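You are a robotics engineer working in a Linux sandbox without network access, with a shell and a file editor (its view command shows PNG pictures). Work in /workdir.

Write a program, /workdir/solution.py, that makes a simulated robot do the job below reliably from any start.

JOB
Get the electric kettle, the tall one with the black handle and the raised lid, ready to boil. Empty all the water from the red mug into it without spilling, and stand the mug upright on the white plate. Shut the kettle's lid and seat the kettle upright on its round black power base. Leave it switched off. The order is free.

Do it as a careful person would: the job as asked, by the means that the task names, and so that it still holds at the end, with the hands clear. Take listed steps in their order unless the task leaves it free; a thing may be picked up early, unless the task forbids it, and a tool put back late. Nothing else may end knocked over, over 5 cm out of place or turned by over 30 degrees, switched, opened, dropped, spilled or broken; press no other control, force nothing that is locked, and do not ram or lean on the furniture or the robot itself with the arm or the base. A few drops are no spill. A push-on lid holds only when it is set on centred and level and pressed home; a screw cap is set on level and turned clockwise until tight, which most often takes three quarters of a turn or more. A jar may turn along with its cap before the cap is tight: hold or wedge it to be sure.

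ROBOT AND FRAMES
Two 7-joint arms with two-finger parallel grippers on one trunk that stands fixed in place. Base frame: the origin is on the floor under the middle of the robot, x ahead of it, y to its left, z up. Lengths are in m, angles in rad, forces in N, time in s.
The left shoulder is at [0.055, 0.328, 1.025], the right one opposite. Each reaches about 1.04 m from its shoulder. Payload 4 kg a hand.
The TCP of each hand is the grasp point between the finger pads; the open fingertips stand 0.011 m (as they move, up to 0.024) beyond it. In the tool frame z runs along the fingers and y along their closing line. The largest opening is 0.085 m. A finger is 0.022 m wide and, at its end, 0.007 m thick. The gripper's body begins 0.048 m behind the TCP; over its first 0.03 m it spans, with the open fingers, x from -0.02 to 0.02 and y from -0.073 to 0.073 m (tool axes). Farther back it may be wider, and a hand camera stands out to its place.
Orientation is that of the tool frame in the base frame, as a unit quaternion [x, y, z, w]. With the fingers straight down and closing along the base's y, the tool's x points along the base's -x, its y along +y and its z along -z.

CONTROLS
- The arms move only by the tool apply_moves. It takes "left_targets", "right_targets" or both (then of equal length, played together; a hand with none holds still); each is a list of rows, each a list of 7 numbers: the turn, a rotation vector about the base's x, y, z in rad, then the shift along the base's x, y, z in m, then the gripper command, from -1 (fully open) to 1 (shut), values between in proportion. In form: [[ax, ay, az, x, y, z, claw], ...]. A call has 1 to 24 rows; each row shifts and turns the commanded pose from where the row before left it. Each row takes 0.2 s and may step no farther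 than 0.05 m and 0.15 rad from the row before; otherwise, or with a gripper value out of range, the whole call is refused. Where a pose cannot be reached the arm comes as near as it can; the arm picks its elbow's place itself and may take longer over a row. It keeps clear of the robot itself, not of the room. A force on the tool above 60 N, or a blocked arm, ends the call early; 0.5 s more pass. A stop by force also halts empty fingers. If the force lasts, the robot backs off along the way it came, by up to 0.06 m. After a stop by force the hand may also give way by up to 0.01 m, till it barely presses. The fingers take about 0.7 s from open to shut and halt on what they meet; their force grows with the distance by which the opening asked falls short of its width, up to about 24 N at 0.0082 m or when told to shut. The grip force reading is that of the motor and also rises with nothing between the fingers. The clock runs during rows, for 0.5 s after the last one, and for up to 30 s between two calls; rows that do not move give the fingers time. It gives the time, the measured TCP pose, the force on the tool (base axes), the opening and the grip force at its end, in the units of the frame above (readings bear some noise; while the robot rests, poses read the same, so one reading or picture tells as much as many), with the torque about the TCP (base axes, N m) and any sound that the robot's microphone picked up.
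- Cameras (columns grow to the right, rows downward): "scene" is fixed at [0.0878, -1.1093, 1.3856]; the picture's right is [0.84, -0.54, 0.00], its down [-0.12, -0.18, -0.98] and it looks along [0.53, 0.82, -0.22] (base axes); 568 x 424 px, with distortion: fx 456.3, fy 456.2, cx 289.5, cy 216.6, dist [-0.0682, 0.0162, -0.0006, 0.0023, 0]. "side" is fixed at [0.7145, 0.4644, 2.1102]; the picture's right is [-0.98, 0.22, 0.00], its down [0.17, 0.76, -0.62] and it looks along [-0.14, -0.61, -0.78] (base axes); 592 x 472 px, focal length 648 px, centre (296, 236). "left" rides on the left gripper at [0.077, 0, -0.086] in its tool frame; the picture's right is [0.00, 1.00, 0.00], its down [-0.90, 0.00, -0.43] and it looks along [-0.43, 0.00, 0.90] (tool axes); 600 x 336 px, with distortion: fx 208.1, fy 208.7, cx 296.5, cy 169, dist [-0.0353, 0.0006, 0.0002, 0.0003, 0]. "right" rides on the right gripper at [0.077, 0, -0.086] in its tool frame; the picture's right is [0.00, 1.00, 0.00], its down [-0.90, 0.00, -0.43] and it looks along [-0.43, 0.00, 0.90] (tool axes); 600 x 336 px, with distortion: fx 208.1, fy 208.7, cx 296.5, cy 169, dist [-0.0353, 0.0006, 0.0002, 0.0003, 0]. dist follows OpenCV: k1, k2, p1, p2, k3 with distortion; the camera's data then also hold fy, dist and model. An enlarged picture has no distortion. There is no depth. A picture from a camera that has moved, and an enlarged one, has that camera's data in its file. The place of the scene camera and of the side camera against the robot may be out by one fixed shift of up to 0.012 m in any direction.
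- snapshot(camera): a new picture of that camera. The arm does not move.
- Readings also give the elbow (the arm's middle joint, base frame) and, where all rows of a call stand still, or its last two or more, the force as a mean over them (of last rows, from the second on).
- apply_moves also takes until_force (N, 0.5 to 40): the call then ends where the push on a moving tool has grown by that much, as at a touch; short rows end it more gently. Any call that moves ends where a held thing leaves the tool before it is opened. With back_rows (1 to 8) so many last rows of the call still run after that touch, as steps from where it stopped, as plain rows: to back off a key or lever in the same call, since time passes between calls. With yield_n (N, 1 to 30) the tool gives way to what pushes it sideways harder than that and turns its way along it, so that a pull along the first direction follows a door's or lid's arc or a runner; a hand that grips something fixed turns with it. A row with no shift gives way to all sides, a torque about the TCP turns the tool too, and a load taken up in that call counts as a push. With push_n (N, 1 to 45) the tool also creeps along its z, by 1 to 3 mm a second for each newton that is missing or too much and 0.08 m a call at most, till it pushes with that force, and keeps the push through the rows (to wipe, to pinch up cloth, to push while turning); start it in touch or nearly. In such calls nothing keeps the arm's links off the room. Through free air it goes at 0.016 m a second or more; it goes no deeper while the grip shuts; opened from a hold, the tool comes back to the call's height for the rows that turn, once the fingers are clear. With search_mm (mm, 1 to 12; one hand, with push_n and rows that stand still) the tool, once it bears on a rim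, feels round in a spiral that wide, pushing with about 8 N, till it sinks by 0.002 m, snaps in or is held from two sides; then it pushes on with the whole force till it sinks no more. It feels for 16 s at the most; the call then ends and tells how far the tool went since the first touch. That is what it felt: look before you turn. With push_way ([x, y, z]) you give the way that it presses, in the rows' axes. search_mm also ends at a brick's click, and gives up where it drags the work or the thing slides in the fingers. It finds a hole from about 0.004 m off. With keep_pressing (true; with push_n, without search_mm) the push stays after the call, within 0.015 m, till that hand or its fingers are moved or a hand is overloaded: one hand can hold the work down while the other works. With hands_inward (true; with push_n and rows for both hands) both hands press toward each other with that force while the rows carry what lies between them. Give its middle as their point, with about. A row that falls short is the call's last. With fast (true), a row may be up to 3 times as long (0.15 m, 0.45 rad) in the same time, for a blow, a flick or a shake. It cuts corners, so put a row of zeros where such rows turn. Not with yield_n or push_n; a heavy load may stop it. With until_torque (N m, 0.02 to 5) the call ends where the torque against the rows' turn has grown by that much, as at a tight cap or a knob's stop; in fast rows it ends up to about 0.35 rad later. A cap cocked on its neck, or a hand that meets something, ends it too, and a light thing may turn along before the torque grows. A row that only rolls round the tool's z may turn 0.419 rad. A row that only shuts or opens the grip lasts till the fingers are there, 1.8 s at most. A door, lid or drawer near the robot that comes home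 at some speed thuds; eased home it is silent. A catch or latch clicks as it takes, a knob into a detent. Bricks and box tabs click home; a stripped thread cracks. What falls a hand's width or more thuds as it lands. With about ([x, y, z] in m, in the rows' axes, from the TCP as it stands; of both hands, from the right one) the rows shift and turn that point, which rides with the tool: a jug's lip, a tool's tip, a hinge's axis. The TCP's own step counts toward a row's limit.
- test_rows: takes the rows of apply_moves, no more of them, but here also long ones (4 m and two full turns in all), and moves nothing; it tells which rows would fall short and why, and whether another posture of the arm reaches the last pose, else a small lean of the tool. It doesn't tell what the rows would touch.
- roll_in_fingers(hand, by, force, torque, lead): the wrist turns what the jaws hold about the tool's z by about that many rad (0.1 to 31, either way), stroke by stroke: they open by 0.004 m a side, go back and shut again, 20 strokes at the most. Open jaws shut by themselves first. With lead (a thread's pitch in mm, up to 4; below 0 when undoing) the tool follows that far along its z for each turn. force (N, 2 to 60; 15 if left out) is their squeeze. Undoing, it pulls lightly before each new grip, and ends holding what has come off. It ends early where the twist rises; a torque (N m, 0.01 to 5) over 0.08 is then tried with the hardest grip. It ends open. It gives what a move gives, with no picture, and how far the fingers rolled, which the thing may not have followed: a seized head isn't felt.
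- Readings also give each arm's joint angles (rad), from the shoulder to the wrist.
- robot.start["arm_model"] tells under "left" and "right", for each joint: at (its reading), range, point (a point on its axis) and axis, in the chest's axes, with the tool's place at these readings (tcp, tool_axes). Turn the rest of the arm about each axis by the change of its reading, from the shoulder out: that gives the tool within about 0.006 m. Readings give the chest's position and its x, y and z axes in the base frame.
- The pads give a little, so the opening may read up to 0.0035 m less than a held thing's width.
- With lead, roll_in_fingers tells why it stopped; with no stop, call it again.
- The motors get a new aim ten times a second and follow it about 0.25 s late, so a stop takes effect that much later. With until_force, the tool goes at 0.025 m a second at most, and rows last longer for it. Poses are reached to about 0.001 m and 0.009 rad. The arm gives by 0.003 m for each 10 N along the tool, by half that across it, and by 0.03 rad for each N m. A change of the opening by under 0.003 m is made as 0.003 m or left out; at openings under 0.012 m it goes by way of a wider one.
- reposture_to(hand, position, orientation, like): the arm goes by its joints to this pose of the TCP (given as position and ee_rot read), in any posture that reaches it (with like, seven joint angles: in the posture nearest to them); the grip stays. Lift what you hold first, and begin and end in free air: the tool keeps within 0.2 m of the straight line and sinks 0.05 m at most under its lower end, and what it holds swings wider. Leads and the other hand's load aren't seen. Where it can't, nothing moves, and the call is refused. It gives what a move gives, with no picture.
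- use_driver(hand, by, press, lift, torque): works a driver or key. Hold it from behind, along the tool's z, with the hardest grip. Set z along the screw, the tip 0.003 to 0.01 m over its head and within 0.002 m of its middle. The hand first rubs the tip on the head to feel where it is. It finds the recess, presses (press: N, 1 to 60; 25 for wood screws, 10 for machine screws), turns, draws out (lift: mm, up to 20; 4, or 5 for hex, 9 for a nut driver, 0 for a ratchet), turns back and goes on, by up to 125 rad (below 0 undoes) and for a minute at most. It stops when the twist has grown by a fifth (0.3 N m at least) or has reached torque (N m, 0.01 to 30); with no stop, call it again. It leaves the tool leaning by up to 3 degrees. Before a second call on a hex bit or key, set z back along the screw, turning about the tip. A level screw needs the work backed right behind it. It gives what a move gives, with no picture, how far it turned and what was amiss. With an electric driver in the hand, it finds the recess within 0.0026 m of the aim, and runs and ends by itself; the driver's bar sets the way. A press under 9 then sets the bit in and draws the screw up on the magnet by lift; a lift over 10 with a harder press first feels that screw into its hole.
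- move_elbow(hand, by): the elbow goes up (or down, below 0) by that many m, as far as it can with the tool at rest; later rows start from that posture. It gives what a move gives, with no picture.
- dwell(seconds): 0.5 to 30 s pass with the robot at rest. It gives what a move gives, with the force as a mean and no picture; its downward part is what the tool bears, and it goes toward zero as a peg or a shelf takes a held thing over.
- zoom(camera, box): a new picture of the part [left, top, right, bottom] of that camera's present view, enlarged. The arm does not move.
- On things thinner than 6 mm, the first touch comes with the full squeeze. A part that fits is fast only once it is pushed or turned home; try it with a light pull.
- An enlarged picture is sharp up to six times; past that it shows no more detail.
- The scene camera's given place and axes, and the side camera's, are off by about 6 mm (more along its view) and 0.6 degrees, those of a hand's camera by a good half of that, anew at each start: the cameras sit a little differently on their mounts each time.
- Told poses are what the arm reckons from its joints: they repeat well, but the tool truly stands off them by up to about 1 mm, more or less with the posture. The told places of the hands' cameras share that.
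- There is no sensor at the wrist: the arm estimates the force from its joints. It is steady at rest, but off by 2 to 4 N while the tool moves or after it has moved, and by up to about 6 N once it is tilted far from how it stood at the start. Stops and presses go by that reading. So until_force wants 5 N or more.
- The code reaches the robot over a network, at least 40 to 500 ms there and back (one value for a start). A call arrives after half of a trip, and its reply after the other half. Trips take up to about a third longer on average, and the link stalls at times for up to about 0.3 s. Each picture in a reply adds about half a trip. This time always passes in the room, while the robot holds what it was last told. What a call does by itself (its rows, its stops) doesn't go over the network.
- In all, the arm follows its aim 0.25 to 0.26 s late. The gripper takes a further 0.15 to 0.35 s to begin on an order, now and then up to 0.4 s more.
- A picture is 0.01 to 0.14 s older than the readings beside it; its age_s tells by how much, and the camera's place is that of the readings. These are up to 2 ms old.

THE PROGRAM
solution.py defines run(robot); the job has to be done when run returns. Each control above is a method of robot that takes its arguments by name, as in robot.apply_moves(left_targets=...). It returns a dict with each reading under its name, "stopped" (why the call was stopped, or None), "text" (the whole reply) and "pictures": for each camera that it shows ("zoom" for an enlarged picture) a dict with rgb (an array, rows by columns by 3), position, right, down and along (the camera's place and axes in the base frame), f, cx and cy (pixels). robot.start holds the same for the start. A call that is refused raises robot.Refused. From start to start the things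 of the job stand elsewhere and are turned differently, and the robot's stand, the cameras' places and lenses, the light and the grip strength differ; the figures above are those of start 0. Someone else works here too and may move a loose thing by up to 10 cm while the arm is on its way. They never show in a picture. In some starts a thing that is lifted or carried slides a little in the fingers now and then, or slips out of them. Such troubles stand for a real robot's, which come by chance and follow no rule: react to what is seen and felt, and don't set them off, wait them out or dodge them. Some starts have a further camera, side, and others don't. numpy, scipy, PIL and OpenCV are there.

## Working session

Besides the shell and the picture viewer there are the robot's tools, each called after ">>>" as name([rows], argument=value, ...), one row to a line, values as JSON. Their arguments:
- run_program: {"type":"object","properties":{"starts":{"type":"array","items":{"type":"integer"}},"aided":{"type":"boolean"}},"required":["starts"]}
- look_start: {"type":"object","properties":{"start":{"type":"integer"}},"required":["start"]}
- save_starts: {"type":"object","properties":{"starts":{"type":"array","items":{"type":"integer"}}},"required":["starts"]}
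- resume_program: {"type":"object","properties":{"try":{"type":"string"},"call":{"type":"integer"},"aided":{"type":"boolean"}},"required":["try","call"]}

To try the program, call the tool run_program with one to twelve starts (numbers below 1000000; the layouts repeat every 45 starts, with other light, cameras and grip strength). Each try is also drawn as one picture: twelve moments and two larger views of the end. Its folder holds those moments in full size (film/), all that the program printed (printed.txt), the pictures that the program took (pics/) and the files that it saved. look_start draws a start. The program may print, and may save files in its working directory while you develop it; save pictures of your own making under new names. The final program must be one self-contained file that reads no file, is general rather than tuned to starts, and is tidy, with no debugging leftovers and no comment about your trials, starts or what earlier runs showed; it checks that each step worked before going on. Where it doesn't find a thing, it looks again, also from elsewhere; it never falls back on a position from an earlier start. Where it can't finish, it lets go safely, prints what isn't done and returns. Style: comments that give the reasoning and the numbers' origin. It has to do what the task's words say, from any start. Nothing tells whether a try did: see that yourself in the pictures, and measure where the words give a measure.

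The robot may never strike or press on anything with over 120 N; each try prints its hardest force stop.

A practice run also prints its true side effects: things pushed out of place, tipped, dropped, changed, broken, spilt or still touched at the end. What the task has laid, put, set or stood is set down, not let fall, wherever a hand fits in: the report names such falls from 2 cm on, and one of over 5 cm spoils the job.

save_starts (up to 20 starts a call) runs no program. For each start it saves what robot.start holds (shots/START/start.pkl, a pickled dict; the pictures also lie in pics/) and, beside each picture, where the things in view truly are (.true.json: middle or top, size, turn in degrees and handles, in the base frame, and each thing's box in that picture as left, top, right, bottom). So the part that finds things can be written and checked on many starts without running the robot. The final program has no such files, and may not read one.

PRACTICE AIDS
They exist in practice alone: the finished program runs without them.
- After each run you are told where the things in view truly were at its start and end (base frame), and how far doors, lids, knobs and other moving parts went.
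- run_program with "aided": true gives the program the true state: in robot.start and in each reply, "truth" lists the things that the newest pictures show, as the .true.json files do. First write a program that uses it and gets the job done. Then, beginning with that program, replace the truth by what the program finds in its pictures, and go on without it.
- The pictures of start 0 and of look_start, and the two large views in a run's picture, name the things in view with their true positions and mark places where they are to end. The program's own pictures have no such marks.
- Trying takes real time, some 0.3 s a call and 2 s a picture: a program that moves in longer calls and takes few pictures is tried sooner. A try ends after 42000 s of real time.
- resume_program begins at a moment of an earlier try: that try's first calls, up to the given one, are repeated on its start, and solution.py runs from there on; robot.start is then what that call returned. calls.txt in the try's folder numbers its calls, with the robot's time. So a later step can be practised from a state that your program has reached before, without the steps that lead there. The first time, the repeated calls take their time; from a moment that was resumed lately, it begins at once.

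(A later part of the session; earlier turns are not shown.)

```bash
cd /workdir && cat src/a_geometry.py src/b_things.py src/c_arm.py
```

```text
"""Empty the red mug into the kettle, stand it on the plate, shut the lid and seat the kettle.

The things are found with the hand cameras, by fitting their measured shapes to the pictures.
The right hand does the work; the left one watches, and helps where it reaches better.
Every move is picked from many candidates with a model of the arm and of what stands around.
Lengths are in m and angles in rad. A pose is a 4 x 4 matrix in the base frame.
"""
from collections import namedtuple
from itertools import product

import cv2
import numpy as np
from scipy.spatial import ConvexHull
from scipy.spatial.distance import cdist
from scipy.spatial.transform import Rotation

DEG = np.pi / 180
UP = np.array([0.0, 0.0, 1.0])
COUNTER = 0.92  # height of the worktop


class Failed(Exception):
    """A step cannot be finished; the message says why."""


# ---------------------------------------------------------------- geometry

def norm(v):
    return np.sqrt(np.einsum("...i,...i", v, v))


def unit(v):
    v = np.asarray(v, float)
    return v / (norm(v)[..., None] + 1e-12)


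def wrap(angle):
    return (angle + np.pi) % (2 * np.pi) - np.pi


def heading(azimuth):
    return np.stack([np.cos(azimuth), np.sin(azimuth), np.zeros_like(azimuth)], -1)


def bearing(v):
    return np.arctan2(v[..., 1], v[..., 0])


def pose(place=(0, 0, 0), turn=(0, 0, 0)):
    """Poses from places and rotation vectors."""
    place, turn = np.broadcast_arrays(np.asarray(place, float), np.asarray(turn, float))
    out = np.zeros(place.shape[:-1] + (4, 4))
    matrices = Rotation.from_rotvec(turn.reshape(-1, 3).copy()).as_matrix()
    out[..., :3, :3] = matrices.reshape(place.shape + (3,))
    out[..., :3, 3] = place
    out[..., 3, 3] = 1
    return out


def standing(place, yaw=0.0):
    return pose(place, np.multiply.outer(yaw, UP))


def aimed(place, azimuth, pitch):
    """The tool pointing along an azimuth and pitched down, with its camera on top."""
    level = pose(turn=np.pi * unit([1, 0, 1]))
    return standing(place, azimuth) @ pose(turn=np.multiply.outer(pitch, [0, 1, 0])) @ level


def origin(frame):
    return frame[..., :3, 3]


def yaw_of(frame):
    return bearing(frame[..., :3, 0])


def tilt_of(frame):
    return np.arccos(np.clip(frame[..., 2, 2], -1, 1))


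def inverse(frame):
    return np.linalg.inv(frame)


def apply(frame, points):
    """Points (n x 3) of a frame, or of each of many frames, in the base frame."""
    return points @ np.swapaxes(frame[..., :3, :3], -1, -2) + frame[..., None, :3, 3]


def shifted(frame, by):
    return pose(by) @ frame


def backed(tool, by):
    return tool @ pose([0, 0, -by])


def turned(frame, about, turn):
    about = np.asarray(about, float)
    return pose(about, turn) @ pose(-about) @ frame


def turn_between(first, last):
    change = last[..., :3, :3] @ np.swapaxes(first[..., :3, :3], -1, -2)
    return Rotation.from_matrix(change.reshape(-1, 3, 3)).as_rotvec().reshape(change.shape[:-1])


def alike(first, last, shift, turn):
    return norm(origin(last) - origin(first)) < shift and norm(turn_between(first, last)) < turn


def line(first, last, steps):
    """Poses on the straight way from first (left out) to last, along a new last list axis."""
    first, last = np.broadcast_arrays(first, last)
    part = np.linspace(0, 1, steps + 1)[1:, None]
    out = pose(turn=turn_between(first, last)[..., None, :] * part) @ first[..., None, :, :]
    out[..., :3, 3] = origin(first)[..., None, :] + (origin(last) - origin(first))[..., None, :] * part
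    return out


def route(keys, steps):
    """Straight legs through key poses, the first one included."""
    keys = np.broadcast_arrays(*keys)
    legs = [line(a, b, n) for a, b, n in zip(keys, keys[1:], steps)]
    return np.concatenate([keys[0][..., None, :, :]] + legs, -3)


def choices(*values):
    """All combinations of the values, as one flat array for each."""
    return [grid.ravel() for grid in np.meshgrid(*values, indexing="ij")]


def circle(radius, height, count):
    return radius * heading(np.arange(count) * 2 * np.pi / count) + height * UP


def resampled(corners, step):
    """Points at even steps along a polyline."""
    run = np.r_[0, np.cumsum(norm(np.diff(corners, axis=0)))]
    at = np.linspace(0, run[-1], int(run[-1] / step) + 2)
    return np.column_stack([np.interp(at, run, column) for column in corners.T])


def spheres(centres, radius):
    centres = np.asarray(centres, float).reshape(-1, 3)
    return np.column_stack([centres, np.full(len(centres), radius)])


def placed_spheres(rows, frame):
    return np.column_stack([apply(frame, rows[:, :3]), rows[:, 3]])


def to_polyline(points, corners):
    nearest = np.inf
    for a, b in zip(corners, corners[1:]):
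        along = np.clip((points - a) @ (b - a) / ((b - a) @ (b - a)), 0, 1)
        nearest = np.minimum(nearest, norm(points - a - along[..., None] * (b - a)))
    return nearest


def to_cylinder(points, radius, low, high):
    """Signed distance to a solid cylinder round the z axis."""
    out = np.hypot(points[..., 0], points[..., 1]) - radius
    over = np.maximum(low - points[..., 2], points[..., 2] - high)
    return np.hypot(np.maximum(out, 0), np.maximum(over, 0)) + np.minimum(np.maximum(out, over), 0)


# ---------------------------------------------------------------- edges
# An edge is a row of numbers: a point, the edge's direction there, a direction that leads out across
# it, its cue, and whether it shows only as part of the thing's outline.

# What the colour does on the way out across an edge, as weights of red, green and blue.
RED, WHITE, DARK, ANY = range(4)
CUES = np.array([[-0.8, 0.4, 0.4], [0, -0.5, -0.5], [1.3, 0.3, -0.6], [0, 0, 0]])
SPACING = 0.005


def edges(points, along, outward, cue, outline):
    return np.column_stack([points, along, outward, np.full((len(points), 2), [cue, outline])])


def ring(radius, height, cue, outline=False):
    outward = circle(1, 0, int(2 * np.pi * radius / SPACING))
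    return edges(radius * outward + height * UP, np.cross(UP, outward), outward, cue, outline)


def flanks(wall, eye, cue):
    """The two lines along which a round wall (rows of height and radius) turns away from the eye."""
    z, radius = resampled(wall, SPACING).T
    slope = np.gradient(radius, z)
    half = np.arccos(np.clip((radius + slope * (eye[2] - z)) / norm(eye[:2]), -1, 1))
    seen = (half > 0.3) & (half < np.pi - 0.3)
    z, radius, slope, half = (np.tile(column[seen], 2)[:, None] for column in (z, radius, slope, half))
    outward = heading(bearing(eye) + half[:, 0] * np.repeat([1, -1], seen.sum()))
    return edges(radius * outward + z * UP, UP + slope * outward, outward, cue, True)


def tube(corners, thick, wide, eye, cue, outline):
    """The two sides of a handle in the x-z plane, whose oval section has these half axes."""
    middle = resampled(corners, SPACING)
    along = unit(np.gradient(middle, axis=0))
    across = unit(np.cross(along, eye - middle))
    scale = np.array([thick, wide, thick])
    offset = scale * unit(scale * across)
    return np.vstack([edges(middle + side * offset, along, side * across, cue, outline) for side in (1, -1)])


def placed(rows, frame):
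    turn = frame[:3, :3].T
    return np.column_stack([apply(frame, rows[:, :3]), rows[:, 3:6] @ turn, rows[:, 6:9] @ turn, rows[:, 9:]])


# ---------------------------------------------------------------- the things
# Sizes are measured on enlarged pictures. Each thing's frame lies in the middle of its foot,
# with z up and x toward its handle. REACH is the radius of a ball round its middle that holds all
# of it; AROUND is how much free worktop is counted on beside it.

class Thing:
    HANDLE = None

    def __init__(self):
        self.pose = None

    @property
    def place(self):
        return origin(self.pose)

    @property
    def middle(self):
        return self.place + self.pose[:3, 2] * self.HEIGHT / 2

    def distance(self, points):
        """Signed distance of points in the base frame to the thing."""
        return self.solid((points - self.place) @ self.pose[:3, :3])


# A handle's bar is gripped at a place, with the TCP a little short of it. The hand comes at a skew to
# either side of the handle's direction, at one of the pitches (the first is best), and is rolled so
# that the inner finger is the upper one (all in degrees). The fingers go in opened to gap and shut to width.
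Grip = namedtuple("Grip", "place short skew pitches roll gap width")


class Vessel(Thing):
    """A thing that is carried by its handle.

    FOOT is the radius that it stands on. It weighs WEIGHT (N) when it is set down, sags by about SAG
    in the fingers, and is lifted by RISE at a time, which lets it tip by no more than 10 degrees.
    """

    def sagged(self):
        """Its pose in its own former frame after it has sagged about the grip."""
        return turned(np.eye(4), self.GRIP.place, [0, -self.SAG, 0])

    def bottom(self, frame):
        return origin(frame)[..., 2] - self.FOOT * np.sin(tilt_of(frame))

    def at_height(self, frame, bottom):
        return shifted(frame, (bottom - self.bottom(frame))[..., None] * UP)

    def landing(self, hanging, rest):
        """How it is to meet its resting place: square to it but for the sag of its nose, which lands first."""
        frame = standing([0, 0, 0], yaw_of(rest) - yaw_of(hanging)) @ hanging
        dip = np.minimum((inverse(rest) @ frame)[..., 0, 2], 0)
        return rest @ turned(np.eye(4), [-self.FOOT, 0, 0], np.multiply.outer(dip, [0, 1, 0]))


class Mug(Vessel):
    name = "mug"
    RADIUS, HEIGHT, REACH, AROUND, FOOT = 0.039, 0.095, 0.09, 0.09, 0.037
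    HANDLE = np.array([[0.041, 0, 0.073], [0.0463, 0, 0.081], [0.053, 0, 0.083], [0.0624, 0, 0.0786],
                       [0.070, 0, 0.068], [0.072, 0, 0.0575], [0.0696, 0, 0.0475], [0.0633, 0, 0.036],
                       [0.056, 0, 0.0265], [0.047, 0, 0.0204], [0.0395, 0, 0.014]])
    GRIP = Grip([0.0695, 0, 0.056], 0.007, 100, [25, 18, 35], 0, 0.024, 0.013)
    MARK = 0.0966, [(0.0385, WHITE)], RED
    WEIGHT, SAG, RISE = 2, 11 * DEG, 0.015

    def carried(self, frame):
        """It is kept level, however it sags in the fingers."""
        return standing(origin(frame), yaw_of(frame))

    def solid(self, points):
        return np.minimum(to_cylinder(points, self.RADIUS, 0, self.HEIGHT), to_polyline(points, self.HANDLE) - 0.0045)

    def edges(self, eye):
        wall = np.array([[0.007, 0.0381], [0.09, 0.0399]])
        return np.vstack([ring(0.0382, 0.0966, WHITE), ring(0.0381, 0.006, RED, True), flanks(wall, eye, RED),
                          tube(self.HANDLE, 0.0046, 0.0072, eye, RED, True)])

    def hull(self):
        wall = [circle(self.RADIUS - 0.004, z, 14) for z in np.linspace(0.004, self.HEIGHT - 0.004, 5)]
        return np.vstack([spheres(wall, 0.005), spheres(resampled(self.HANDLE, 0.015), 0.007)])


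class Kettle(Vessel):
    name = "kettle"
    RADIUS, HEIGHT, REACH, AROUND, FOOT = 0.0675, 0.215, 0.23, 0.12, 0.064
    WALL = np.array([[0.014, 0.067], [0.05, 0.0675], [0.10, 0.0657], [0.165, 0.0603], [0.215, 0.055]])  # z, radius
    HANDLE = np.array([[0.060, 0, 0.207], [0.092, 0, 0.2045], [0.105, 0, 0.197], [0.1124, 0, 0.182],
                       [0.115, 0, 0.073], [0.108, 0, 0.059], [0.096, 0, 0.051], [0.070, 0, 0.0454]])
    # Rolled fingers meet the round bar one above the other, like a fork, and so bear the kettle's
    # leverage. They are kept flat and high in the loop, where it could not slide far down or off them.
    GRIP = Grip([0.113, 0, 0.157], -0.002, 94, [8, 14, 22], 25, 0.055, 0.038)
    GRIP_TO_TURN = Grip([0.1135, 0, 0.15], 0.003, 94, [40, 30, 50, 20], 0, 0.046, 0.026)
    MARK = 0.215, [(0.0525, DARK), (0.058, WHITE)], DARK
    WEIGHT, SAG, RISE = 17, 4 * DEG, 0.03
    SWITCH = np.array([[0.070, 0, 0.022], [0.108, 0, 0.023]])
    SPOUT = np.array([[-0.052, 0, 0.195], [-0.062, 0, 0.211]])
    HINGE = np.array([0.0595, 0, 0.219])
    KNOB = np.array([-0.016, 0, 0.026])  # its top, from the middle of the lid
    RAISED = 82 * DEG

    def __init__(self):
        super().__init__()
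        self.lid = self.RAISED

    def carried(self, frame):
        """It is left to hang as it does: levelling it would only pry the fingers apart."""
        return frame

    def lid_frame(self):
        """The middle of the lid in the kettle's frame; z is the lid's outer side."""
        return pose(self.HINGE, [0, self.lid, 0]) @ pose([-0.057, 0, 0])

    def solid(self, points):
        on_lid = apply(inverse(self.lid_frame()), points)
        dome = 0.009 * np.maximum(1 - (norm(on_lid[..., :2]) / 0.057) ** 2, 0)
        return np.minimum.reduce([
            to_cylinder(points, np.interp(points[..., 2], *self.WALL.T), 0, self.HEIGHT),
            to_polyline(points, self.HANDLE) - 0.013,
            to_polyline(points, self.SWITCH) - 0.011,
            to_polyline(points, self.SPOUT) - 0.007,
            np.maximum(to_cylinder(on_lid, 0.057, -0.002, dome), -0.047 - on_lid[..., 0]),  # cut off at the spout
            to_cylinder(on_lid - self.KNOB, 0.012, -0.02, 0)])

    def edges(self, eye):
        lid = ring(0.057, 0, ANY)
        return np.vstack([
            ring(0.0538, self.HEIGHT, DARK), ring(0.0565, self.HEIGHT, WHITE),  # the bright rim
            ring(0.0567, 0.201, ANY), ring(0.0607, 0.165, ANY),  # the chrome band
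            ring(0.0668, 0.014, ANY), flanks(self.WALL, eye, ANY), tube(self.HANDLE, 0.0098, 0.0164, eye, ANY, False),
            placed(lid[lid[:, 0] > -0.043], self.lid_frame())])

    def hull(self):
        wall = [circle(radius - 0.011, z, 12) for z, radius in self.WALL]
        rest = np.vstack([resampled(self.HANDLE, 0.03), self.SWITCH, self.SPOUT])
        return np.vstack([spheres(wall, 0.013), spheres(rest, 0.013)])


class Plate(Thing):
    name = "plate"
    RADIUS, HEIGHT, REACH, AROUND = 0.1, 0.0208, 0.1, 0.03
    FLOOR = 0.0065
    MARK = 0.0208, [(0.0997, WHITE)], WHITE
    spot = np.zeros(3)  # where the mug is to stand, from the middle

    def solid(self, points):
        return to_cylinder(points, self.RADIUS, 0, self.HEIGHT)

    def edges(self, eye):
        return ring(0.0997, self.HEIGHT, WHITE)

    def seat(self):
        return standing(self.place + self.spot + self.FLOOR * UP)


class Base(Thing):
    name = "power base"
    RADIUS, HEIGHT, REACH, AROUND = 0.078, 0.023, 0.08, 0.02
    FLOOR = 0.016
    MARK = 0.02, [(0.0774, DARK)], DARK

    def solid(self, points):
        return to_cylinder(points, self.RADIUS, 0, self.HEIGHT)

    def edges(self, eye):
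        return np.vstack([ring(0.0774, 0.0226, DARK, True), ring(0.078, 0.002, DARK, True), ring(0.067, 0.0158, ANY)])

    def seat(self):
        """A base that lies aslant on its cord is pressed about half flat by the kettle."""
        top = self.pose @ pose(self.FLOOR * UP, [0, 0, -yaw_of(self.pose)])
        return line(standing(origin(top)), top, 2)[0]


class Spot(Thing):
    """A free place on the worktop."""
    name = "worktop"

    def __init__(self, place):
        self.pose = standing(place)

    def seat(self):
        return self.pose


class Outline(Thing):
    """Edges that are looked for on their own, and that hide nothing."""

    def solid(self, points):
        return np.ones(points.shape[:-1])


class RaisedLid(Outline):
    """The part of the raised lid's rim that stands well clear of the kettle."""

    def __init__(self, kettle):
        self.pose = kettle.pose @ kettle.lid_frame()

    def edges(self, eye):
        rim = ring(0.057, 0, ANY)
        return rim[(rim[:, 0] > -0.043) & (rim[:, 0] < 0.03)]


class Fingers(Outline):
    """The light strips on top of a hand's open pads. They show where its camera truly sits."""
    TOP, INNER, OUTER, ROOT = 0.011, 0.0442, 0.0494, -0.0261

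    def __init__(self, arm):
        self.pose = arm.pose

    def edges(self, eye):
        parts = []
        for side in (-1, 1):
            for across, outward in ((self.INNER, -side), (self.OUTER, side)):
                points = np.linspace([self.TOP, side * across, self.ROOT + 0.004], [self.TOP, side * across, -0.003], 24)
                parts.append(edges(points, [UP] * 24, [[0, outward, 0]] * 24, WHITE, False))
            points = np.linspace([self.TOP, side * 0.046, self.ROOT], [self.TOP, side * 0.048, self.ROOT], 12)
            parts.append(edges(points, [[0, 1, 0]] * 12, [-UP] * 12, WHITE, False))
        return np.vstack(parts)


# ---------------------------------------------------------------- the arms

OPEN = 0.085
UPPER_ARM, FOREARM, WRIST = 0.421, 0.314, 0.31  # from the shoulder to the elbow, the wrist's centre and the TCP
ARM_WEIGHTS = 19.5, 19.2, 10.1  # the arm's own weight (N), lumped at the elbow, the wrist and the TCP
SHOULDER_TORQUE, WRIST_TORQUE = 34.5, 7.9  # reckoned with these weights, the motors give way past this (N m)


def fingertip(gap):
    """How far the fingertips stand beyond the TCP; they swing forward as they close."""
    return np.interp(gap, [0, 0.025, 0.047, 0.07, OPEN], [0.0245, 0.024, 0.021, 0.016, 0.011])


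def hand_hull(gap):
    """Spheres (x, y, z, radius) in the tool frame that cover the hand, measured on side views."""
    tip, half = fingertip(gap), gap / 2
    x, y, z = choices([-0.005, 0.005], [-1, 1], [0.006, 0.018, 0.030])
    parts = [spheres(np.column_stack([x, y * (half + 0.0065), tip - z]), 0.0065)]
    x, y = choices([-0.006, 0.006], [-1, 1])
    knuckle, root = np.array([half + 0.015, tip - 0.051]), np.array([0.046 + 0.12 * gap, -0.072])
    for across, back in (knuckle, (knuckle + root) / 2, root):
        parts.append(spheres(np.column_stack([x, y * across, np.full(4, back)]), 0.013))
    x, y = choices([-0.012, 0, 0.012], [-0.014, 0, 0.014])
    return np.vstack(parts + [
        spheres(np.column_stack([x, y, np.full(9, -0.058)]), 0.010),  # palm
        spheres([[0, 0, -0.085]], 0.030),
        spheres([[0, 0, z] for z in (-0.115, -0.15, -0.19, -0.23, -0.27)], 0.042),
        spheres([[0, 0, -WRIST]], 0.055),
        spheres([[0.079, 0, -0.095], [-0.043, 0, -0.088], [-0.043, 0, -0.108]], 0.021),  # camera, its weight
        spheres([[0.053, y, -0.152] for y in (-0.03, 0, 0.03)], 0.021)])  # the wrist's own camera housing


class Chain:
    """One arm's kinematics, for many postures at once."""

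    def __init__(self, start, side):
        model = start["arm_model"][side]
        chest = pose(start["chest position"])
        chest[:3, :3] = np.transpose(start["chest axes"])
        tool = pose(model["tcp"], Rotation.from_matrix(np.transpose(model["tool_axes"])).as_rotvec())
        self.tool = chest @ tool
        self.rest = np.array(model["at"])
        self.low, self.high = np.transpose(model["range"])
        self.points = apply(chest, np.array(model["point"]))
        self.axes = unit(np.array(model["axis"]) @ chest[:3, :3].T)
        self.cross = np.cross(np.eye(3), self.axes[:, None])
        self.shoulder = self.points[1]
        tool, _, axes = self.forward(np.zeros((1, 7)))
        self.upright, self.senses = tool[0, :3, :3], axes[0].sum(1).round()

    def forward(self, angles):
        """The tool's poses, and the joints' places and axes, for n x 7 angles."""
        count, change = len(angles), angles - self.rest
        turn, shift = np.tile(np.eye(3), (count, 1, 1)), np.zeros((count, 3))
        points, axes = np.empty((count, 7, 3)), np.empty((count, 7, 3))
        for i, cross in enumerate(self.cross):
            points[:, i], axes[:, i] = turn @ self.points[i] + shift, turn @ self.axes[i]
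            angle = change[:, i, None, None]
            turn = turn @ (np.eye(3) + np.sin(angle) * cross + (1 - np.cos(angle)) * (cross @ cross))
            shift = points[:, i] - turn @ self.points[i]
        moved = np.tile(np.eye(4), (count, 1, 1))
        moved[:, :3, :3], moved[:, :3, 3] = turn, shift
        return moved @ self.tool, points, axes

    def solve(self, angles, goal, rounds):
        """Damped least squares. Like the robot, it spends the spare joint on turning the joints least."""
        for left in range(rounds, -1, -1):
            tool, points, axes = self.forward(angles)
            twist = np.cross(tool[:, :3, :3], goal[..., :3, :3], axis=-2).sum(-1) / 2
            error = np.hstack([origin(goal) - origin(tool), WRIST * twist])
            if not left:
                flipped = np.einsum("...ij,...ij", tool[:, :3, :3], goal[..., :3, :3]) < 1
                return angles, norm(error) + flipped
            jacobian = np.concatenate([np.cross(axes, origin(tool)[:, None] - points), WRIST * axes], 2)
            weights = np.linalg.solve(np.swapaxes(jacobian, 1, 2) @ jacobian + 1e-4 * np.eye(6), error[..., None])
            step = (jacobian @ weights)[..., 0]
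            step *= np.minimum(1, 0.4 / (np.abs(step).max(1, keepdims=True) + 1e-9))
            angles = np.clip(angles + step, self.low, self.high)

    def postures(self, goals, swing, bend):
        """Postures for n poses, with the elbow swung left from its highest place and the wrist bent to a side (+-1).

        Shoulder and wrist are nearly ball joints, each a turn about z, y and z; a few steps do the rest.
        """
        def ball(turn, sign):
            return (np.arctan2(sign * turn[:, 1, 2], sign * turn[:, 0, 2]), sign * np.arccos(np.clip(turn[:, 2, 2], -1, 1)),
                    np.arctan2(sign * turn[:, 2, 1], -sign * turn[:, 2, 0]))

        wrist = origin(backed(goals, WRIST)) - self.shoulder
        span, out, aside = norm(wrist), unit(wrist), unit(np.cross(UP, wrist))
        lean = np.cos(swing)[:, None] * np.cross(out, aside) + np.sin(swing)[:, None] * aside
        along = np.clip((UPPER_ARM ** 2 + span ** 2 - FOREARM ** 2) / (2 * UPPER_ARM * span), -1, 1)[:, None]
        upper, hinge = along * out + np.sqrt(1 - along ** 2) * lean, np.cross(lean, out)
        elbow = np.arccos(np.clip((span ** 2 - UPPER_ARM ** 2 - FOREARM ** 2) / (2 * UPPER_ARM * FOREARM), -1, 1))
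        at_shoulder = np.stack([np.cross(hinge, upper), hinge, upper], -1)
        at_elbow = at_shoulder @ pose(turn=np.outer(elbow, [0, 1, 0]))[:, :3, :3]
        at_wrist = np.swapaxes(at_elbow, 1, 2) @ goals[:, :3, :3] @ self.upright.T
        leans_back = np.abs(wrap(bearing(upper) - bearing(out))) > 120 * DEG
        angles = np.column_stack([*ball(at_shoulder, 1 - 2 * leans_back), elbow, *ball(at_wrist, bend)])
        return self.solve(np.clip(angles * self.senses, self.low, self.high), goals, 4)[0]

    def easiest(self, goal):
        """The least twisted posture for one pose with the elbow up."""
        return min(self.postures(np.array([goal, goal]), np.zeros(2), np.array([1, -1])), key=norm)

    def follow(self, angles, paths):
        """Postures along n paths, and each path's least distance to a joint's end (-1: not followed)."""
        postures, slack = np.zeros(paths.shape[:2] + (7,)), np.full(len(paths), np.inf)
        alive = np.arange(len(paths))
        for i in range(paths.shape[1]):
            before = angles
            angles, error = self.solve(angles, paths[alive, i], 4)
            # Near a singular posture the joints race; such a path is as bad as one out of reach.
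            kept = (error < 0.004) & (np.abs(angles - before).max(1, initial=0) < 0.9)
            # The elbow's last 0.35 rad before it is straight add under 0.012 m of reach.
            ends = np.minimum(np.minimum(angles - self.low, self.high - angles).min(1, initial=9), angles[:, 3] - 0.35)
            postures[alive, i], slack[alive] = angles, np.where(kept, np.minimum(slack[alive], ends), -1)
            angles, alive = angles[kept], alive[kept]
            if not len(alive):
                break
        return postures, slack

    def strain(self, angles, weight, centre):
        """The share of its strength that the most burdened joint needs for the arm and a load at this centre."""
        tool, joints, axes = self.forward(angles.reshape(-1, 7))
        loads = list(zip((*ARM_WEIGHTS, weight), (joints[:, 3], joints[:, 5], origin(tool), centre.reshape(-1, 3))))
        shares = []
        for i, limit, borne in ((1, SHOULDER_TORQUE, loads), (4, WRIST_TORQUE, loads[2:]), (5, WRIST_TORQUE, loads[2:])):
            moment = np.cross(sum(force * (place - joints[:, i]) for force, place in borne), UP)
            shares.append(np.abs((moment * axes[:, i]).sum(-1)) / limit)
        return np.max(shares, 0).reshape(angles.shape[:-1])

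    def links(self, angles):
        """Centres of spheres of 0.055 m along the upper arm's outer half and the forearm."""
        joints = self.forward(angles.reshape(-1, 7))[1]
        part = np.linspace(0, 1, 5)[:, None]
        pieces = [joints[:, None, a] + part * (joints[:, None, b] - joints[:, None, a]) for a, b in ((2, 3), (3, 5))]
        return np.concatenate(pieces, 1).reshape(angles.shape[:-1] + (10, 3))


class Arm:
    """One arm: its last readings and its elementary moves."""

    def __init__(self, robot, side):
        self.robot, self.side = robot, side
        self.chain = Chain(robot.start, side)
        self.claw = -1.0
        self.load = self.hold = None  # the thing held, and its pose in the tool frame
        self.heard = ""
        self.read(robot.start)

    def read(self, reply):
        def reading(name):
            return np.array(reply[f"{self.side}_{name}"], float)

        self.pose = pose(reading("position"), Rotation.from_quat(reading("ee_rot")).as_rotvec())
        self.angles, self.force = reading("joint angles"), reading("ft_force")
        self.gap = float(reading("finger_gap"))
        self.heard += " ".join(row for row in reply["text"].splitlines() if row.startswith("heard"))
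        if self.load:
            self.load.pose = self.pose @ self.hold
        return reply

    def hull(self):
        return np.vstack([placed_spheres(hand_hull(self.gap), self.pose), spheres(self.chain.links(self.angles), 0.055)])

    def rows(self, path, step, turn):
        """Rows of even speed from the present pose through the poses of a path."""
        keys = np.concatenate([self.pose[None], np.reshape(path, (-1, 4, 4))])
        turns = turn_between(keys[:-1], keys[1:])
        spans = np.maximum(norm(np.diff(origin(keys), axis=0)) / step, norm(turns) / turn) + 1e-6
        run = np.r_[0, np.cumsum(spans)]
        # The speed rises and falls over two rows, so that water and loads stay calm.
        speed = np.ones(int(np.ceil(run[-1])) + 2)
        speed[[0, -1]] = 0.35
        at = np.cumsum(speed) * run[-1] / speed.sum()
        leg = np.clip(np.searchsorted(run, at) - 1, 0, len(spans) - 1)
        part = ((at - run[leg]) / spans[leg])[:, None]
        poses = pose(turn=turns[leg] * part) @ keys[leg]
        poses[:, :3, 3] = origin(keys[leg]) + part * (origin(keys[leg + 1]) - origin(keys[leg]))
        return self.steps(poses)

    def steps(self, poses):
        poses = np.concatenate([self.pose[None], poses])
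        moves = np.hstack([turn_between(poses[:-1], poses[1:]), np.diff(origin(poses), axis=0)])
        return [[*map(float, move), self.claw] for move in moves]

    def play(self, rows, **options):
        """Runs rows; returns why the arm stopped early, or None."""
        for part in np.array_split(np.arange(len(rows)), -(-len(rows) // 24)):
            targets = {f"{self.side}_targets": [rows[i] for i in part]}
            reply = self.read(self.robot.apply_moves(**targets, **options))
            if reply["stopped"]:
                return reply["stopped"]
        return None

    def move(self, path, step=0.03, turn=0.1, **options):
        return self.play(self.rows(path, step, turn), **options)

    def at(self, goal):
        return alike(self.pose, goal, 0.008, 0.06)

    def set_gap(self, gap):
        self.claw = float(np.clip(1 - 2 * gap / OPEN, -1, 1))
        self.play([[0.0] * 6 + [self.claw]])

    def rest(self, seconds):
        self.read(self.robot.dwell(seconds=seconds))

    def can_follow(self, path):
        """The robot's own verdict on a path from here, since it picks its elbow itself."""
        picked = path[np.unique(np.linspace(0, len(path) - 1, 24).round().astype(int))]
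        reply = self.robot.test_rows(**{f"{self.side}_targets": self.steps(picked)})
        return "would fall short" not in reply["text"]

    def reposture(self, angles, goal=None):
        goal = self.chain.forward(angles[None])[0][0] if goal is None else goal
        try:
            self.read(self.robot.reposture_to(
                hand=self.side, position=origin(goal).tolist(), like=angles.tolist(),
                orientation=Rotation.from_matrix(goal[:3, :3]).as_quat().tolist()))
        except self.robot.Refused:
            return False
        return self.at(goal)
```

```bash
cd /workdir && cat src/d_plan.py src/e_camera.py
```

```text
# ---------------------------------------------------------------- planning

# A stretch of each of n candidate moves: the tool's poses (n x m), the opening, the thing held with its
# n poses in the tool frame, the things that may come nearer than usual and how near, the weight borne.
Leg = namedtuple("Leg", "path gap load near weight", defaults=(None, {}, 0))
Plan = namedtuple("Plan", "cost arm paths angles gap")
# Ways to hold a thing: its n poses in the tool frame with their costs, and the openings before and on it.
Grasps = namedtuple("Grasps", "thing holds costs gap width")

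ROOM, EASE = 0.012, 0.04  # the least clearance allowed, and the one past which more is worth nothing
TOUCH = -1.0  # the clearance allowed to a thing that is meant to be touched
BACK = 0.08  # from this far back the hand goes in for a grasp
HIGH = 1.33  # the raised lid ends at 1.24, and a change of posture may sink the tool by 0.05
POUR = 112 * DEG  # the mug runs dry at about 100 degrees

# Places high over the front of the worktop from which a hand sees it: TCP, azimuth, pitch.
# The first one is where the hand waits and watches while the other one works.
LOOKOUTS = {side: [aimed(place, azimuth * DEG, pitch * DEG) for place, azimuth, pitch in rows] for side, rows in {
    "right": [([0.45, -0.58, 1.36], 30, 30), ([0.45, -0.33, 1.35], 0, 50), ([0.50, -0.06, 1.35], 10, 50),
              ([0.58, -0.30, 1.35], -30, 45), ([0.45, -0.62, 1.35], -5, 45)],
    "left": [([0.52, 0.36, 1.36], -62, 20), ([0.40, 0.24, 1.38], -40, 35), ([0.60, 0.30, 1.33], -75, 18)]}.items()}


def pitch_of(tool):
    return np.arcsin(np.clip(-tool[..., 2, 2], -1, 1))


def raised(arm, tool):
    """The tool taken up above all things; made less steep, and drawn in, as the arm needs to get there."""
    outward = heading(bearing(origin(tool) - arm.chain.shoulder))
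    steep = np.maximum(pitch_of(tool) - 55 * DEG, 0)
    tool = turned(tool, origin(tool), steep[..., None] * np.cross(outward, UP))
    lift = np.maximum(HIGH - origin(tool)[..., 2], 0)[..., None] * UP
    wrist = origin(backed(tool, WRIST)) + lift - arm.chain.shoulder
    span = np.sqrt(np.maximum(0.66 ** 2 - wrist[..., 2] ** 2, 0.3 ** 2))
    excess = np.maximum(norm(wrist[..., :2]) - span, 0)
    return shifted(tool, lift - excess[..., None] * heading(bearing(wrist)))


def approach(arm, grasps):
    """Down from above, then in along the fingers."""
    grasp = grasps.thing.pose @ inverse(grasps.holds)
    ready = backed(grasp, BACK)
    return [Leg(route([raised(arm, ready), ready], [4]), grasps.gap),
            Leg(line(ready, grasp, 8), grasps.gap, None, {grasps.thing: -0.001})]


def retreat(arm, grasp, gap, thing):
    ready = backed(grasp, BACK)
    return [Leg(route([grasp, ready, raised(arm, ready)], [4, 4])[:, 1:], gap, None, {thing: TOUCH})]


def spread(legs, index):
    """Legs repeated so that each candidate can go on in several ways."""
    return [leg._replace(path=leg.path[index], load=leg.load and (leg.load[0], leg.load[1][index])) for leg in legs]


class Planner:
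    """Makes candidates for each step and ranks those that the arm can follow without touching."""

    def __init__(self, arms, things):
        self.arms, self.things = arms, things
        self.mug, self.kettle, self.plate, self.base = things
        self.whim = 0.0  # how far chance may upset the ranking, so that a plan that has failed is not made again
        self.wary = False  # whether the grip has proved weak, so that the best pitch for a grasp counts for more
        self.random = np.random.default_rng(0)
        self.waiting = {}  # for each arm, the spheres that cover the other one at its first lookout
        for arm, other in zip(arms, arms[::-1]):
            tool = LOOKOUTS[other.side][0]
            hull = np.vstack([placed_spheres(hand_hull(OPEN), tool),
                              spheres(other.chain.links(other.chain.easiest(tool)), 0.055)])
            self.waiting[arm] = np.vstack([hull[hull[:, 3] > 0.02], spheres(origin(backed(tool, 0.035)), 0.07)])

    def stray(self, centres, radii):
        """How deep spheres dip into unknown space.

        Only the room between the robot and the things is known to be free. Beyond it stand walls
        and appliances, taken to be up to 0.35 m tall.
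        """
        edge = [thing.place + circle(thing.RADIUS + thing.AROUND, 0, 16) for thing in self.things]
        outline = ConvexHull(np.vstack(edge + [[[0, 0.7, 0], [0, -0.7, 0]]])[:, :2]).equations
        outside = (centres[..., :2] @ outline[:, :2].T + outline[:, 2]).max(-1)
        return np.maximum(np.minimum(outside, COUNTER + 0.35 - centres[..., 2]) + radii, 0)

    def snug(self, hull):
        """Clearances for a move out of a tight spot: what is near the spheres already may stay as near."""
        rooms = {thing: (thing.distance(hull[:, :3]) - hull[:, 3]).min() - 0.003 for thing in self.things}
        return {thing: room for thing, room in rooms.items() if room < ROOM}

    def judge(self, arm, centres, radii, near):
        """The cost of spheres along each of n paths: infinite if they come too near to anything."""
        spare = np.full(centres.shape[:-1], np.inf)
        radii, tight = np.broadcast_to(radii, spare.shape), np.zeros(spare.shape, bool)
        for thing in self.things:
            if near.get(thing) != TOUCH:
                close = norm(centres - thing.middle) < thing.REACH + EASE + radii
                room = thing.distance(centres[close]) - radii[close]
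                tight[close] |= room < near.get(thing, ROOM)
                if thing not in near:
                    spare[close] = np.minimum(spare[close], room)
        big, other = radii > 0.03, self.waiting[arm]
        tight[big] |= (cdist(centres[big], other[:, :3]) - other[:, 3]).min(1) - radii[big] < 0.04
        cost = 25 * np.maximum(EASE - spare.min((1, 2)), 0) + 25 * self.stray(centres, radii).max((1, 2))
        return np.where(tight.any((1, 2)), np.inf, cost)

    def weigh(self, arm, legs, cost):
        """Adds to the costs what the hand and its load meet along the legs."""
        cost = cost.copy()
        for leg in legs:
            wrist = origin(backed(leg.path, WRIST))
            span = norm(wrist - arm.chain.shoulder)
            # The arm folds to 0.24 m and stretches to 0.735 m; the trunk stands behind x = 0.1.
            cost[((span < 0.24) | (span > 0.725) | (wrist[..., 0] < 0.12)).any(1)] = np.inf
        worst = np.zeros(len(cost))
        for leg in legs:
            hand, near = hand_hull(leg.gap), {**leg.near, **({leg.load[0]: TOUCH} if leg.load else {})}
            alive = np.flatnonzero(np.isfinite(cost + worst))
            for part in np.array_split(alive, len(alive) // 200 + 1) if len(alive) else []:
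                centres = apply(leg.path[part], hand[:, :3])
                added = self.judge(arm, centres, hand[:, 3], near)
                added[(centres[..., 2] - hand[:, 3]).min((1, 2)) < COUNTER + 0.002] = np.inf
                if leg.load:
                    hull, frames = leg.load[0].hull(), leg.path[part] @ leg.load[1][part, None]
                    added = np.maximum(added, self.judge(arm, apply(frames, hull[:, :3]), hull[:, 3], near))
                worst[part] = np.maximum(worst[part], added)
        return cost + worst

    def openings(self, arm, tools, swings):
        """Postures in which to begin at n poses: for each, the pose's number, its angles and its cost.

        A straight move from the present posture is the cheapest; others take a move by the joints.
        """
        postures, slack = arm.chain.follow(np.tile(arm.angles, (len(tools), 1)), line(arm.pose, tools, 12))
        direct = np.flatnonzero(slack > 0.1)
        index, swing, bend = choices(np.arange(len(tools)), np.array(swings) * DEG, [1, -1])
        return (np.r_[direct, index], np.vstack([postures[direct, -1], arm.chain.postures(tools[index], swing, bend)]),
                np.r_[0 * direct, 0.3 + 0.2 * np.abs(swing)])

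    def burden(self, arm, legs, postures):
        """The cost of the arm's postures along the legs: what its links meet, and what its joints must do."""
        links = arm.chain.links(postures)
        cost = self.judge(arm, links, 0.055, {leg.load[0]: TOUCH for leg in legs if leg.load})
        # An elbow that hangs out to the side sweeps over what stands beside the robot.
        cost += np.interp(links[..., 4, 2].min(1), [1.05, 1.13, 1.3], [30, 1, 0])
        # Where the wrist is nearly straight its joints race, and the robot may take another way than this one.
        cost += 3 * np.maximum(np.abs(np.diff(postures, axis=1)).max((1, 2)) - 0.55, 0)
        strain = np.zeros(len(cost))
        for leg, angles in zip(legs, np.split(postures, np.cumsum([leg.path.shape[1] for leg in legs]), 1)):
            if leg.weight:
                centres = origin(leg.path @ leg.load[1][:, None])
                strain = np.maximum(strain, arm.chain.strain(angles, leg.weight, centres).max(1))
        return cost + np.interp(strain, [0.9, 0.97, 1, 1.08], [0, 0.7, 2.5, 20], right=np.inf)

    def rank(self, arm, legs, cost, from_here=False):
        """The best plans among candidates, best first; from_here keeps the arm's present posture."""
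        cost = self.weigh(arm, legs, cost + self.whim * self.random.random(len(cost)))
        order = np.argsort(cost)[:np.isfinite(cost).sum()]
        # With the elbow swung aside, the joints' bearings take part of a heavy load off their motors.
        swings = [0, 30, -30, 55, -55] if any(leg.weight > 10 for leg in legs) else [0, 30, -30]
        found, size = [], 200 if from_here else 40
        for picked in [order[first:first + size] for first in range(0, len(order), size)][:8]:
            if len(found) >= 6 and cost[picked[0]] > found[0].cost - 0.3:
                break
            paths = np.concatenate([leg.path[picked] for leg in legs], 1)
            if from_here:
                index, seeds, added = np.arange(len(picked)), np.tile(arm.angles, (len(picked), 1)), np.zeros(len(picked))
            else:
                index, seeds, added = self.openings(arm, paths[:, 0], swings)
            postures, slack = arm.chain.follow(seeds, paths[index])
            good = slack > (0 if from_here else 0.1)
            if good.any():
                picked, postures = picked[index[good]], postures[good]
                totals = cost[picked] + added[good] + 3 * np.maximum(0.5 - slack[good], 0)
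                totals += self.burden(arm, spread(legs, picked), postures)
                found += [Plan(total, arm, [leg.path[i] for leg in legs], angles[0], legs[0].gap)
                          for total, i, angles in zip(totals, picked, postures) if np.isfinite(total)]
                found.sort(key=lambda plan: plan.cost)
        return found

    def fetch(self, arm, grasps, uses, sag=np.eye(4)):
        """Plans that take a thing and go on with one of the moves that uses(arm, tool, hold) offers."""
        legs = approach(arm, grasps)
        keep = np.flatnonzero(np.isfinite(self.weigh(arm, legs, grasps.costs)))
        if not len(keep):
            return []
        index, more, added = uses(arm, legs[-1].path[keep, -1], grasps.holds[keep] @ sag)
        return self.rank(arm, spread(legs, keep[index]) + more, grasps.costs[keep[index]] + added)

    def go_on(self, arm, uses):
        """The same for a thing that is held already."""
        _, (first, *legs), cost = uses(arm, arm.pose[None], arm.hold[None])
        snug = self.snug(placed_spheres(hand_hull(arm.gap), arm.pose))
        near = {**first.near, **{thing: min(room, first.near.get(thing, ROOM)) for thing, room in snug.items()}}
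        return self.rank(arm, [first._replace(near=near), *legs], cost, from_here=True)

    def exits(self, arm):
        """Ways for an empty hand out from between the things and up.

        A finger in a handle's loop leaves it most freely on a flat way; so flat ways come first.
        """
        slope, length = choices(np.array([0, 0.5, 1]) * pitch_of(arm.pose), [0, 0.05, BACK, 0.11, 0.15, 0.2])
        way = np.sin(slope)[:, None] * UP - np.cos(slope)[:, None] * heading(bearing(arm.pose[:3, 2]))
        clear = shifted(arm.pose, length[:, None] * way)
        near = self.snug(placed_spheres(hand_hull(arm.gap), arm.pose))
        legs = [Leg(line(arm.pose, clear, 8), arm.gap, None, near), Leg(line(clear, raised(arm, clear), 8), arm.gap)]
        return self.rank(arm, legs, np.abs(slope - 0.5 * pitch_of(arm.pose)) + 5 * np.abs(length - BACK), from_here=True)

    # Both vessels are taken by the upright part of the handle, from the side, with one finger
    # through the loop. The jaws then close in the plane in which the weight tries to tip them and
    # hold by their shape, and the hand stays far from the water. It comes in a little from the
    # outside, which keeps its knuckle off the wall.

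    def by_handle(self, thing, grip):
        side, pitch = choices([-1, 1], np.array(grip.pitches) * DEG)
        tool = backed(aimed(grip.place, side * grip.skew * DEG, pitch), grip.short) @ standing([0, 0, 0], side * grip.roll * DEG)
        costs = (8 if self.wary else 2) * np.abs(pitch - grip.pitches[0] * DEG)
        return Grasps(thing, inverse(tool), costs, grip.gap, grip.width)

    def by_body(self):
        """Across the mug's top from any side but those where a finger would meet the handle."""
        azimuth, pitch = choices(np.r_[-50:51:10, 130:231:10] * DEG, np.array([40, 55, 70, 89]) * DEG)
        tool = backed(aimed([0, 0, Mug.HEIGHT - 0.02], azimuth, pitch), 0.002)
        costs = np.abs(np.sin(azimuth)) + 0.5 * np.abs(pitch - 55 * DEG)
        return Grasps(self.mug, inverse(tool), costs, OPEN, 2 * Mug.RADIUS)

    def swivels(self, grasps, yaw):
        """Turning a thing where it stands, as near to a yaw as one grasp allows; None if it is there."""
        thing = grasps.thing
        wanted = wrap(yaw - yaw_of(thing.pose))
        turns = wanted + np.arange(-360, 361, 10) * DEG
        turns = turns[(np.abs(wrap(turns - wanted)) < abs(wanted) - 15 * DEG) & (np.abs(turns) < 200 * DEG)]
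        costs = 3 * np.abs(wrap(turns - wanted)) + 0.2 * np.abs(turns)
        near = self.snug(placed_spheres(thing.hull(), thing.pose))

        def uses(arm, tool, hold):
            index, pick = choices(np.arange(len(tool)), np.arange(len(turns)))
            turning = standing([0, 0, 0], np.outer(turns[pick], np.linspace(0, 1, 11)[1:]))
            path = thing.pose @ turning @ inverse(hold[index])[:, None]
            legs = [Leg(path, grasps.width, (thing, hold[index]), near)]
            return index, legs + retreat(arm, path[:, -1], grasps.gap, thing), costs[pick]
        return uses if len(turns) else None

    # A carry has three legs, after each of which there is a look, and a fourth that does the work.

    def pours(self, arm, tool, hold):
        """The mug goes up, to the kettle, and through the tilt, over the lip opposite its handle."""
        step = 15 if len(tool) > 1 else 5  # with a single hold there is time for a finer choice
        index, yaw, side, extra, detour = choices(
            np.arange(len(tool)), np.arange(-180, 180, step) * DEG, np.array([0, -20, 20, -40, 40]) * DEG,
            [0, 0.015, 0.035], [0.05, 0.13])
        tool, hold = tool[index], hold[index]
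        mug = tool @ hold
        way = -heading(yaw + side)
        tilts = np.linspace(0, POUR, 9)
        # At first the water clings to the mug's wall and runs back along it, so the lip begins beyond
        # the middle of the mouth; later the water flies on, and the lip draws back. It stays as low
        # as the mug's wall allows over the kettle's rim.
        ahead = np.interp(tilts, [60 * DEG, 90 * DEG], [0.01, -0.012])
        height = 0.014 + np.maximum(np.minimum(Mug.HEIGHT * np.cos(tilts), (ahead + 0.057) / np.tan(tilts + 1e-6)), 0.006)
        mouth = apply(self.kettle.pose, Kettle.HEIGHT * UP[None]) + extra[:, None] * UP
        lip = mouth[:, None] + ahead[:, None] * way[:, None] + height[:, None] * UP
        from_lip = standing(-Mug.RADIUS * way - Mug.HEIGHT * UP, yaw)
        tilting = pose(lip, np.cross(UP, way)[:, None] * tilts[:, None]) @ from_lip[:, None]
        beside = shifted(tilting[:, 0], -detour[:, None] * way)
        lifted = self.mug.at_height(self.mug.carried(mug), origin(beside)[:, 2])
        grip, load, width = inverse(hold)[:, None], (self.mug, hold), Mug.GRIP.width
        near = self.snug(placed_spheres(self.mug.hull(), self.mug.pose))
        last_look = np.concatenate([line(beside, tilting[:, 0], 2), tilting[:, 1:3]], 1)
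        legs = [Leg(route([mug, self.mug.carried(mug), lifted], [1, 4]) @ grip, width, load, {self.kettle: 0.005, **near}),
                Leg(line(lifted, beside, 7) @ grip, width, load),
                Leg(last_look @ grip, width, load, {self.kettle: 0.009}),
                Leg(tilting[:, 3:] @ grip, width, load, {self.kettle: 0.009})]
        return index, legs, 40 * extra + 0.2 * np.abs(wrap(yaw - yaw_of(mug))) + 1.2 * np.abs(side) + detour

    def deliveries(self, thing, dish):
        """A vessel goes onto its dish, low over the worktop where there is room, and the hand away.

        The last look may be taken a little short of a far dish. If the shoulder then yields at full reach,
        the dish takes the last few newtons off it.
        """
        def uses(arm, tool, hold):
            reach = (dish.place - arm.chain.shoulder) * [1, 1, 0]
            heights = [0.04, 0.135, 0.34] if thing is self.mug else [0.04, 0.135]  # over a dish, the mug, the lid
            index, yaw, bow, height, short = choices(
                np.arange(len(tool)), np.arange(-180, 180, 10) * DEG, [0, 0.06, 0.12, -0.1], heights,
                [0, 0.03] if norm(reach) > 0.8 else [0])
            tool, hold = tool[index], hold[index]
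            now = tool @ hold
            landed = thing.landing(thing.carried(now), dish.seat() @ standing([0, 0, 0], yaw))
            hover = shifted(landed, 0.03 * UP - short[:, None] * unit(reach))
            level = np.maximum.reduce([COUNTER + height, thing.bottom(now), thing.bottom(hover)])
            lifted, over = thing.at_height(thing.carried(now), level), thing.at_height(hover, level)
            aside = np.cross(UP, unit(origin(over) - origin(lifted)))
            middle = shifted(line(lifted, over, 2)[:, 0], bow[:, None] * aside)
            grip, load, width, weight = inverse(hold)[:, None], (thing, hold), thing.GRIP.width, thing.WEIGHT
            near = {**self.snug(placed_spheres(thing.hull(), thing.pose)), dish: TOUCH}
            legs = [Leg(route([now, thing.carried(now), lifted], [1, 2]) @ grip, width, load, near, weight),
                    Leg(line(lifted, middle, 6) @ grip, width, load, near, weight),
                    Leg(route([middle, over, hover], [6, 3])[:, 1:] @ grip, width, load, {dish: TOUCH}, weight),
                    Leg(line(hover, landed, 1) @ grip, width, load, {self.plate: TOUCH, self.base: TOUCH})]
            cost = 2 * np.abs(bow) + 20 * (height - 0.04) + 0.15 * np.abs(wrap(yaw - yaw_of(now)))
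            if thing is self.mug:  # a handle that points at a near power base would stand in the kettle's way
                to_base = self.base.place - dish.place
                cost += np.interp(norm(to_base), [0.16, 0.22], [5, 0.3]) * np.maximum(np.cos(yaw - bearing(to_base)), 0)
            else:  # a handle at 130 degrees to the line of reach keeps the arm's own weight farthest in
                awry = np.abs(np.abs(wrap(yaw - bearing(reach))) - 130 * DEG)
                cost += max(norm(reach) - 0.72, 0) * (12 * awry + 100 * (0.03 - short))
            return index, legs + retreat(arm, landed @ grip[:, 0], thing.GRIP.gap, thing), cost
        return uses

    # The lid falls shut once it is pushed a little way, and latches when its knob is pressed.

    def nudges(self, arm):
        kettle = self.kettle
        azimuth, pitch = choices(np.arange(-120, 121, 15) * DEG, np.array([25, 40, 55]) * DEG)
        way = -kettle.pose[:3, 0]
        edge = apply(kettle.pose @ kettle.lid_frame(), np.array([[-0.02, 0, 0]]))[0]
        touch = backed(aimed(edge, azimuth, pitch), fingertip(0) - 0.005)
        ready, past = shifted(touch, -0.065 * way), shifted(touch, 0.03 * way)
        legs = [Leg(route([raised(arm, ready), ready], [4]), 0), Leg(line(ready, past, 4), 0, None, {kettle: TOUCH}),
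                Leg(line(past, raised(arm, past), 2), 0, None, {kettle: TOUCH})]
        return self.rank(arm, legs, 0.5 * (1 - np.cos(azimuth - bearing(way))) + np.abs(pitch - 40 * DEG))

    def presses(self, arm):
        kettle = self.kettle
        azimuth, pitch = choices(np.arange(-120, 121, 15) * DEG, np.array([35, 45, 55, 65]) * DEG)
        knob = apply(kettle.pose @ kettle.lid_frame(), Kettle.KNOB[None])[0]
        touch = backed(aimed(knob + 0.007 * UP, azimuth, pitch), fingertip(0) - 0.003)
        ready = shifted(touch, 0.035 * UP)
        legs = [Leg(route([raised(arm, ready), ready], [2]), 0), Leg(line(ready, touch, 2), 0, None, {kettle: TOUCH}),
                Leg(line(touch, raised(arm, ready), 2), 0, None, {kettle: TOUCH})]
        return self.rank(arm, legs, np.abs(pitch - 60 * DEG))


# ---------------------------------------------------------------- the cameras

class View:
    """One picture, with the camera's told pose and the spheres that cover the arms at that time."""

    def __init__(self, camera, picture, blockers):
        self.camera, self.blockers = camera, blockers
        axes = np.transpose([picture[axis] for axis in ("right", "down", "along")])
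        self.told = pose(picture["position"], Rotation.from_matrix(axes).as_rotvec())
        self.focal = np.array([picture["f"], picture.get("fy", picture["f"])])
        self.centre = np.array([picture["cx"], picture["cy"]])
        self.distortion = picture.get("dist", np.zeros(5))
        self.rgb = np.asarray(picture["rgb"], np.float32)
        self.size = np.array(self.rgb.shape[1::-1])

    @property
    def pose(self):
        return self.told @ pose(self.camera.error[:3], self.camera.error[3:])

    def project(self, points, frame=None):
        """Pixels of points in the base frame; points behind the camera land far outside."""
        frame = self.pose if frame is None else frame
        local = (points - origin(frame)) @ frame[:3, :3]
        x, y = np.moveaxis(np.clip(local[..., :2] / np.maximum(local[..., 2:], 1e-6), -2.2, 2.2), -1, 0)
        k1, k2, p1, p2, k3 = self.distortion
        r2 = x * x + y * y
        gain = 1 + r2 * (k1 + r2 * (k2 + r2 * k3))
        bent = [x * gain + 2 * p1 * x * y + p2 * (r2 + 2 * x * x), y * gain + p1 * (r2 + 2 * y * y) + 2 * p2 * x * y]
        return self.centre + self.focal * np.stack(bent, -1)

    def contains(self, pixels, margin=2):
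        return ((pixels > margin) & (pixels < self.size - 1 - margin)).all(-1)

    def colours(self, points):
        """The picture's colours at a table of points."""
        pixels = self.project(points).astype(np.float32)
        return cv2.remap(self.rgb, pixels, None, cv2.INTER_LINEAR, borderMode=cv2.BORDER_REPLICATE)


def unblocked(points, eye, blockers):
    """Which points the eye sees past the spheres; those that hold the eye itself do not count."""
    centres, radii = blockers[:, :3] - eye, blockers[:, 3]
    rays = unit(points - eye)
    along = np.clip(rays @ centres.T, 0, norm(points - eye)[:, None])
    hit = norm(centres) ** 2 - 2 * along * (rays @ centres.T) + along ** 2 < (radii + 0.002) ** 2
    return ~(hit & (norm(centres) > radii + 0.01)).any(1)


class Camera:
    """A camera on a hand or in the room, with the error of its told pose as far as that is known."""

    def __init__(self, robot, name, arms):
        self.robot, self.name, self.arms = robot, name, arms
        self.arm = next((arm for arm in arms if arm.side == name), None)
        self.error = np.zeros(6)  # a shift and a turn, in its own axes
        # The spreads of that error are those that the robot's description gives.
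        self.spread = np.array([2, 2, 4, 5, 5, 5] if self.arm else [9, 9, 12, 10, 10, 10]) / 1000
        self.trusted = self.arm is not None
        self.first = View(self, robot.start["pictures"][name], np.zeros((0, 4)))
        self.mount = inverse(self.arm.pose) @ self.first.told if self.arm else self.first.told

    @property
    def pose(self):
        told = self.arm.pose @ self.mount if self.arm else self.mount
        return told @ pose(self.error[:3], self.error[3:])

    def blockers(self):
        return np.vstack([arm.hull() for arm in self.arms])

    def wide(self):
        return View(self, self.robot.snapshot(camera=self.name)["pictures"][self.name], self.blockers())

    def close_up(self, points, margin):
        """An enlarged picture of these points and of a margin round them."""
        frame, size = self.pose, self.first.size
        pixels = self.first.project(points, frame)
        margin = margin * self.first.focal / norm(points - origin(frame)).min()
        low, high = np.maximum(pixels.min(0) - margin, 0), np.minimum(pixels.max(0) + margin, size)
        half = size / 2 * np.clip(((high - low) / size).max(), 1 / 6, 1)  # past six times it shows no more
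        middle = np.clip((low + high) / 2, half, size - half)
        box = np.rint(np.r_[middle - half, middle + half]).astype(int).tolist()
        return View(self, self.robot.zoom(camera=self.name, box=box)["pictures"]["zoom"], self.blockers())
```

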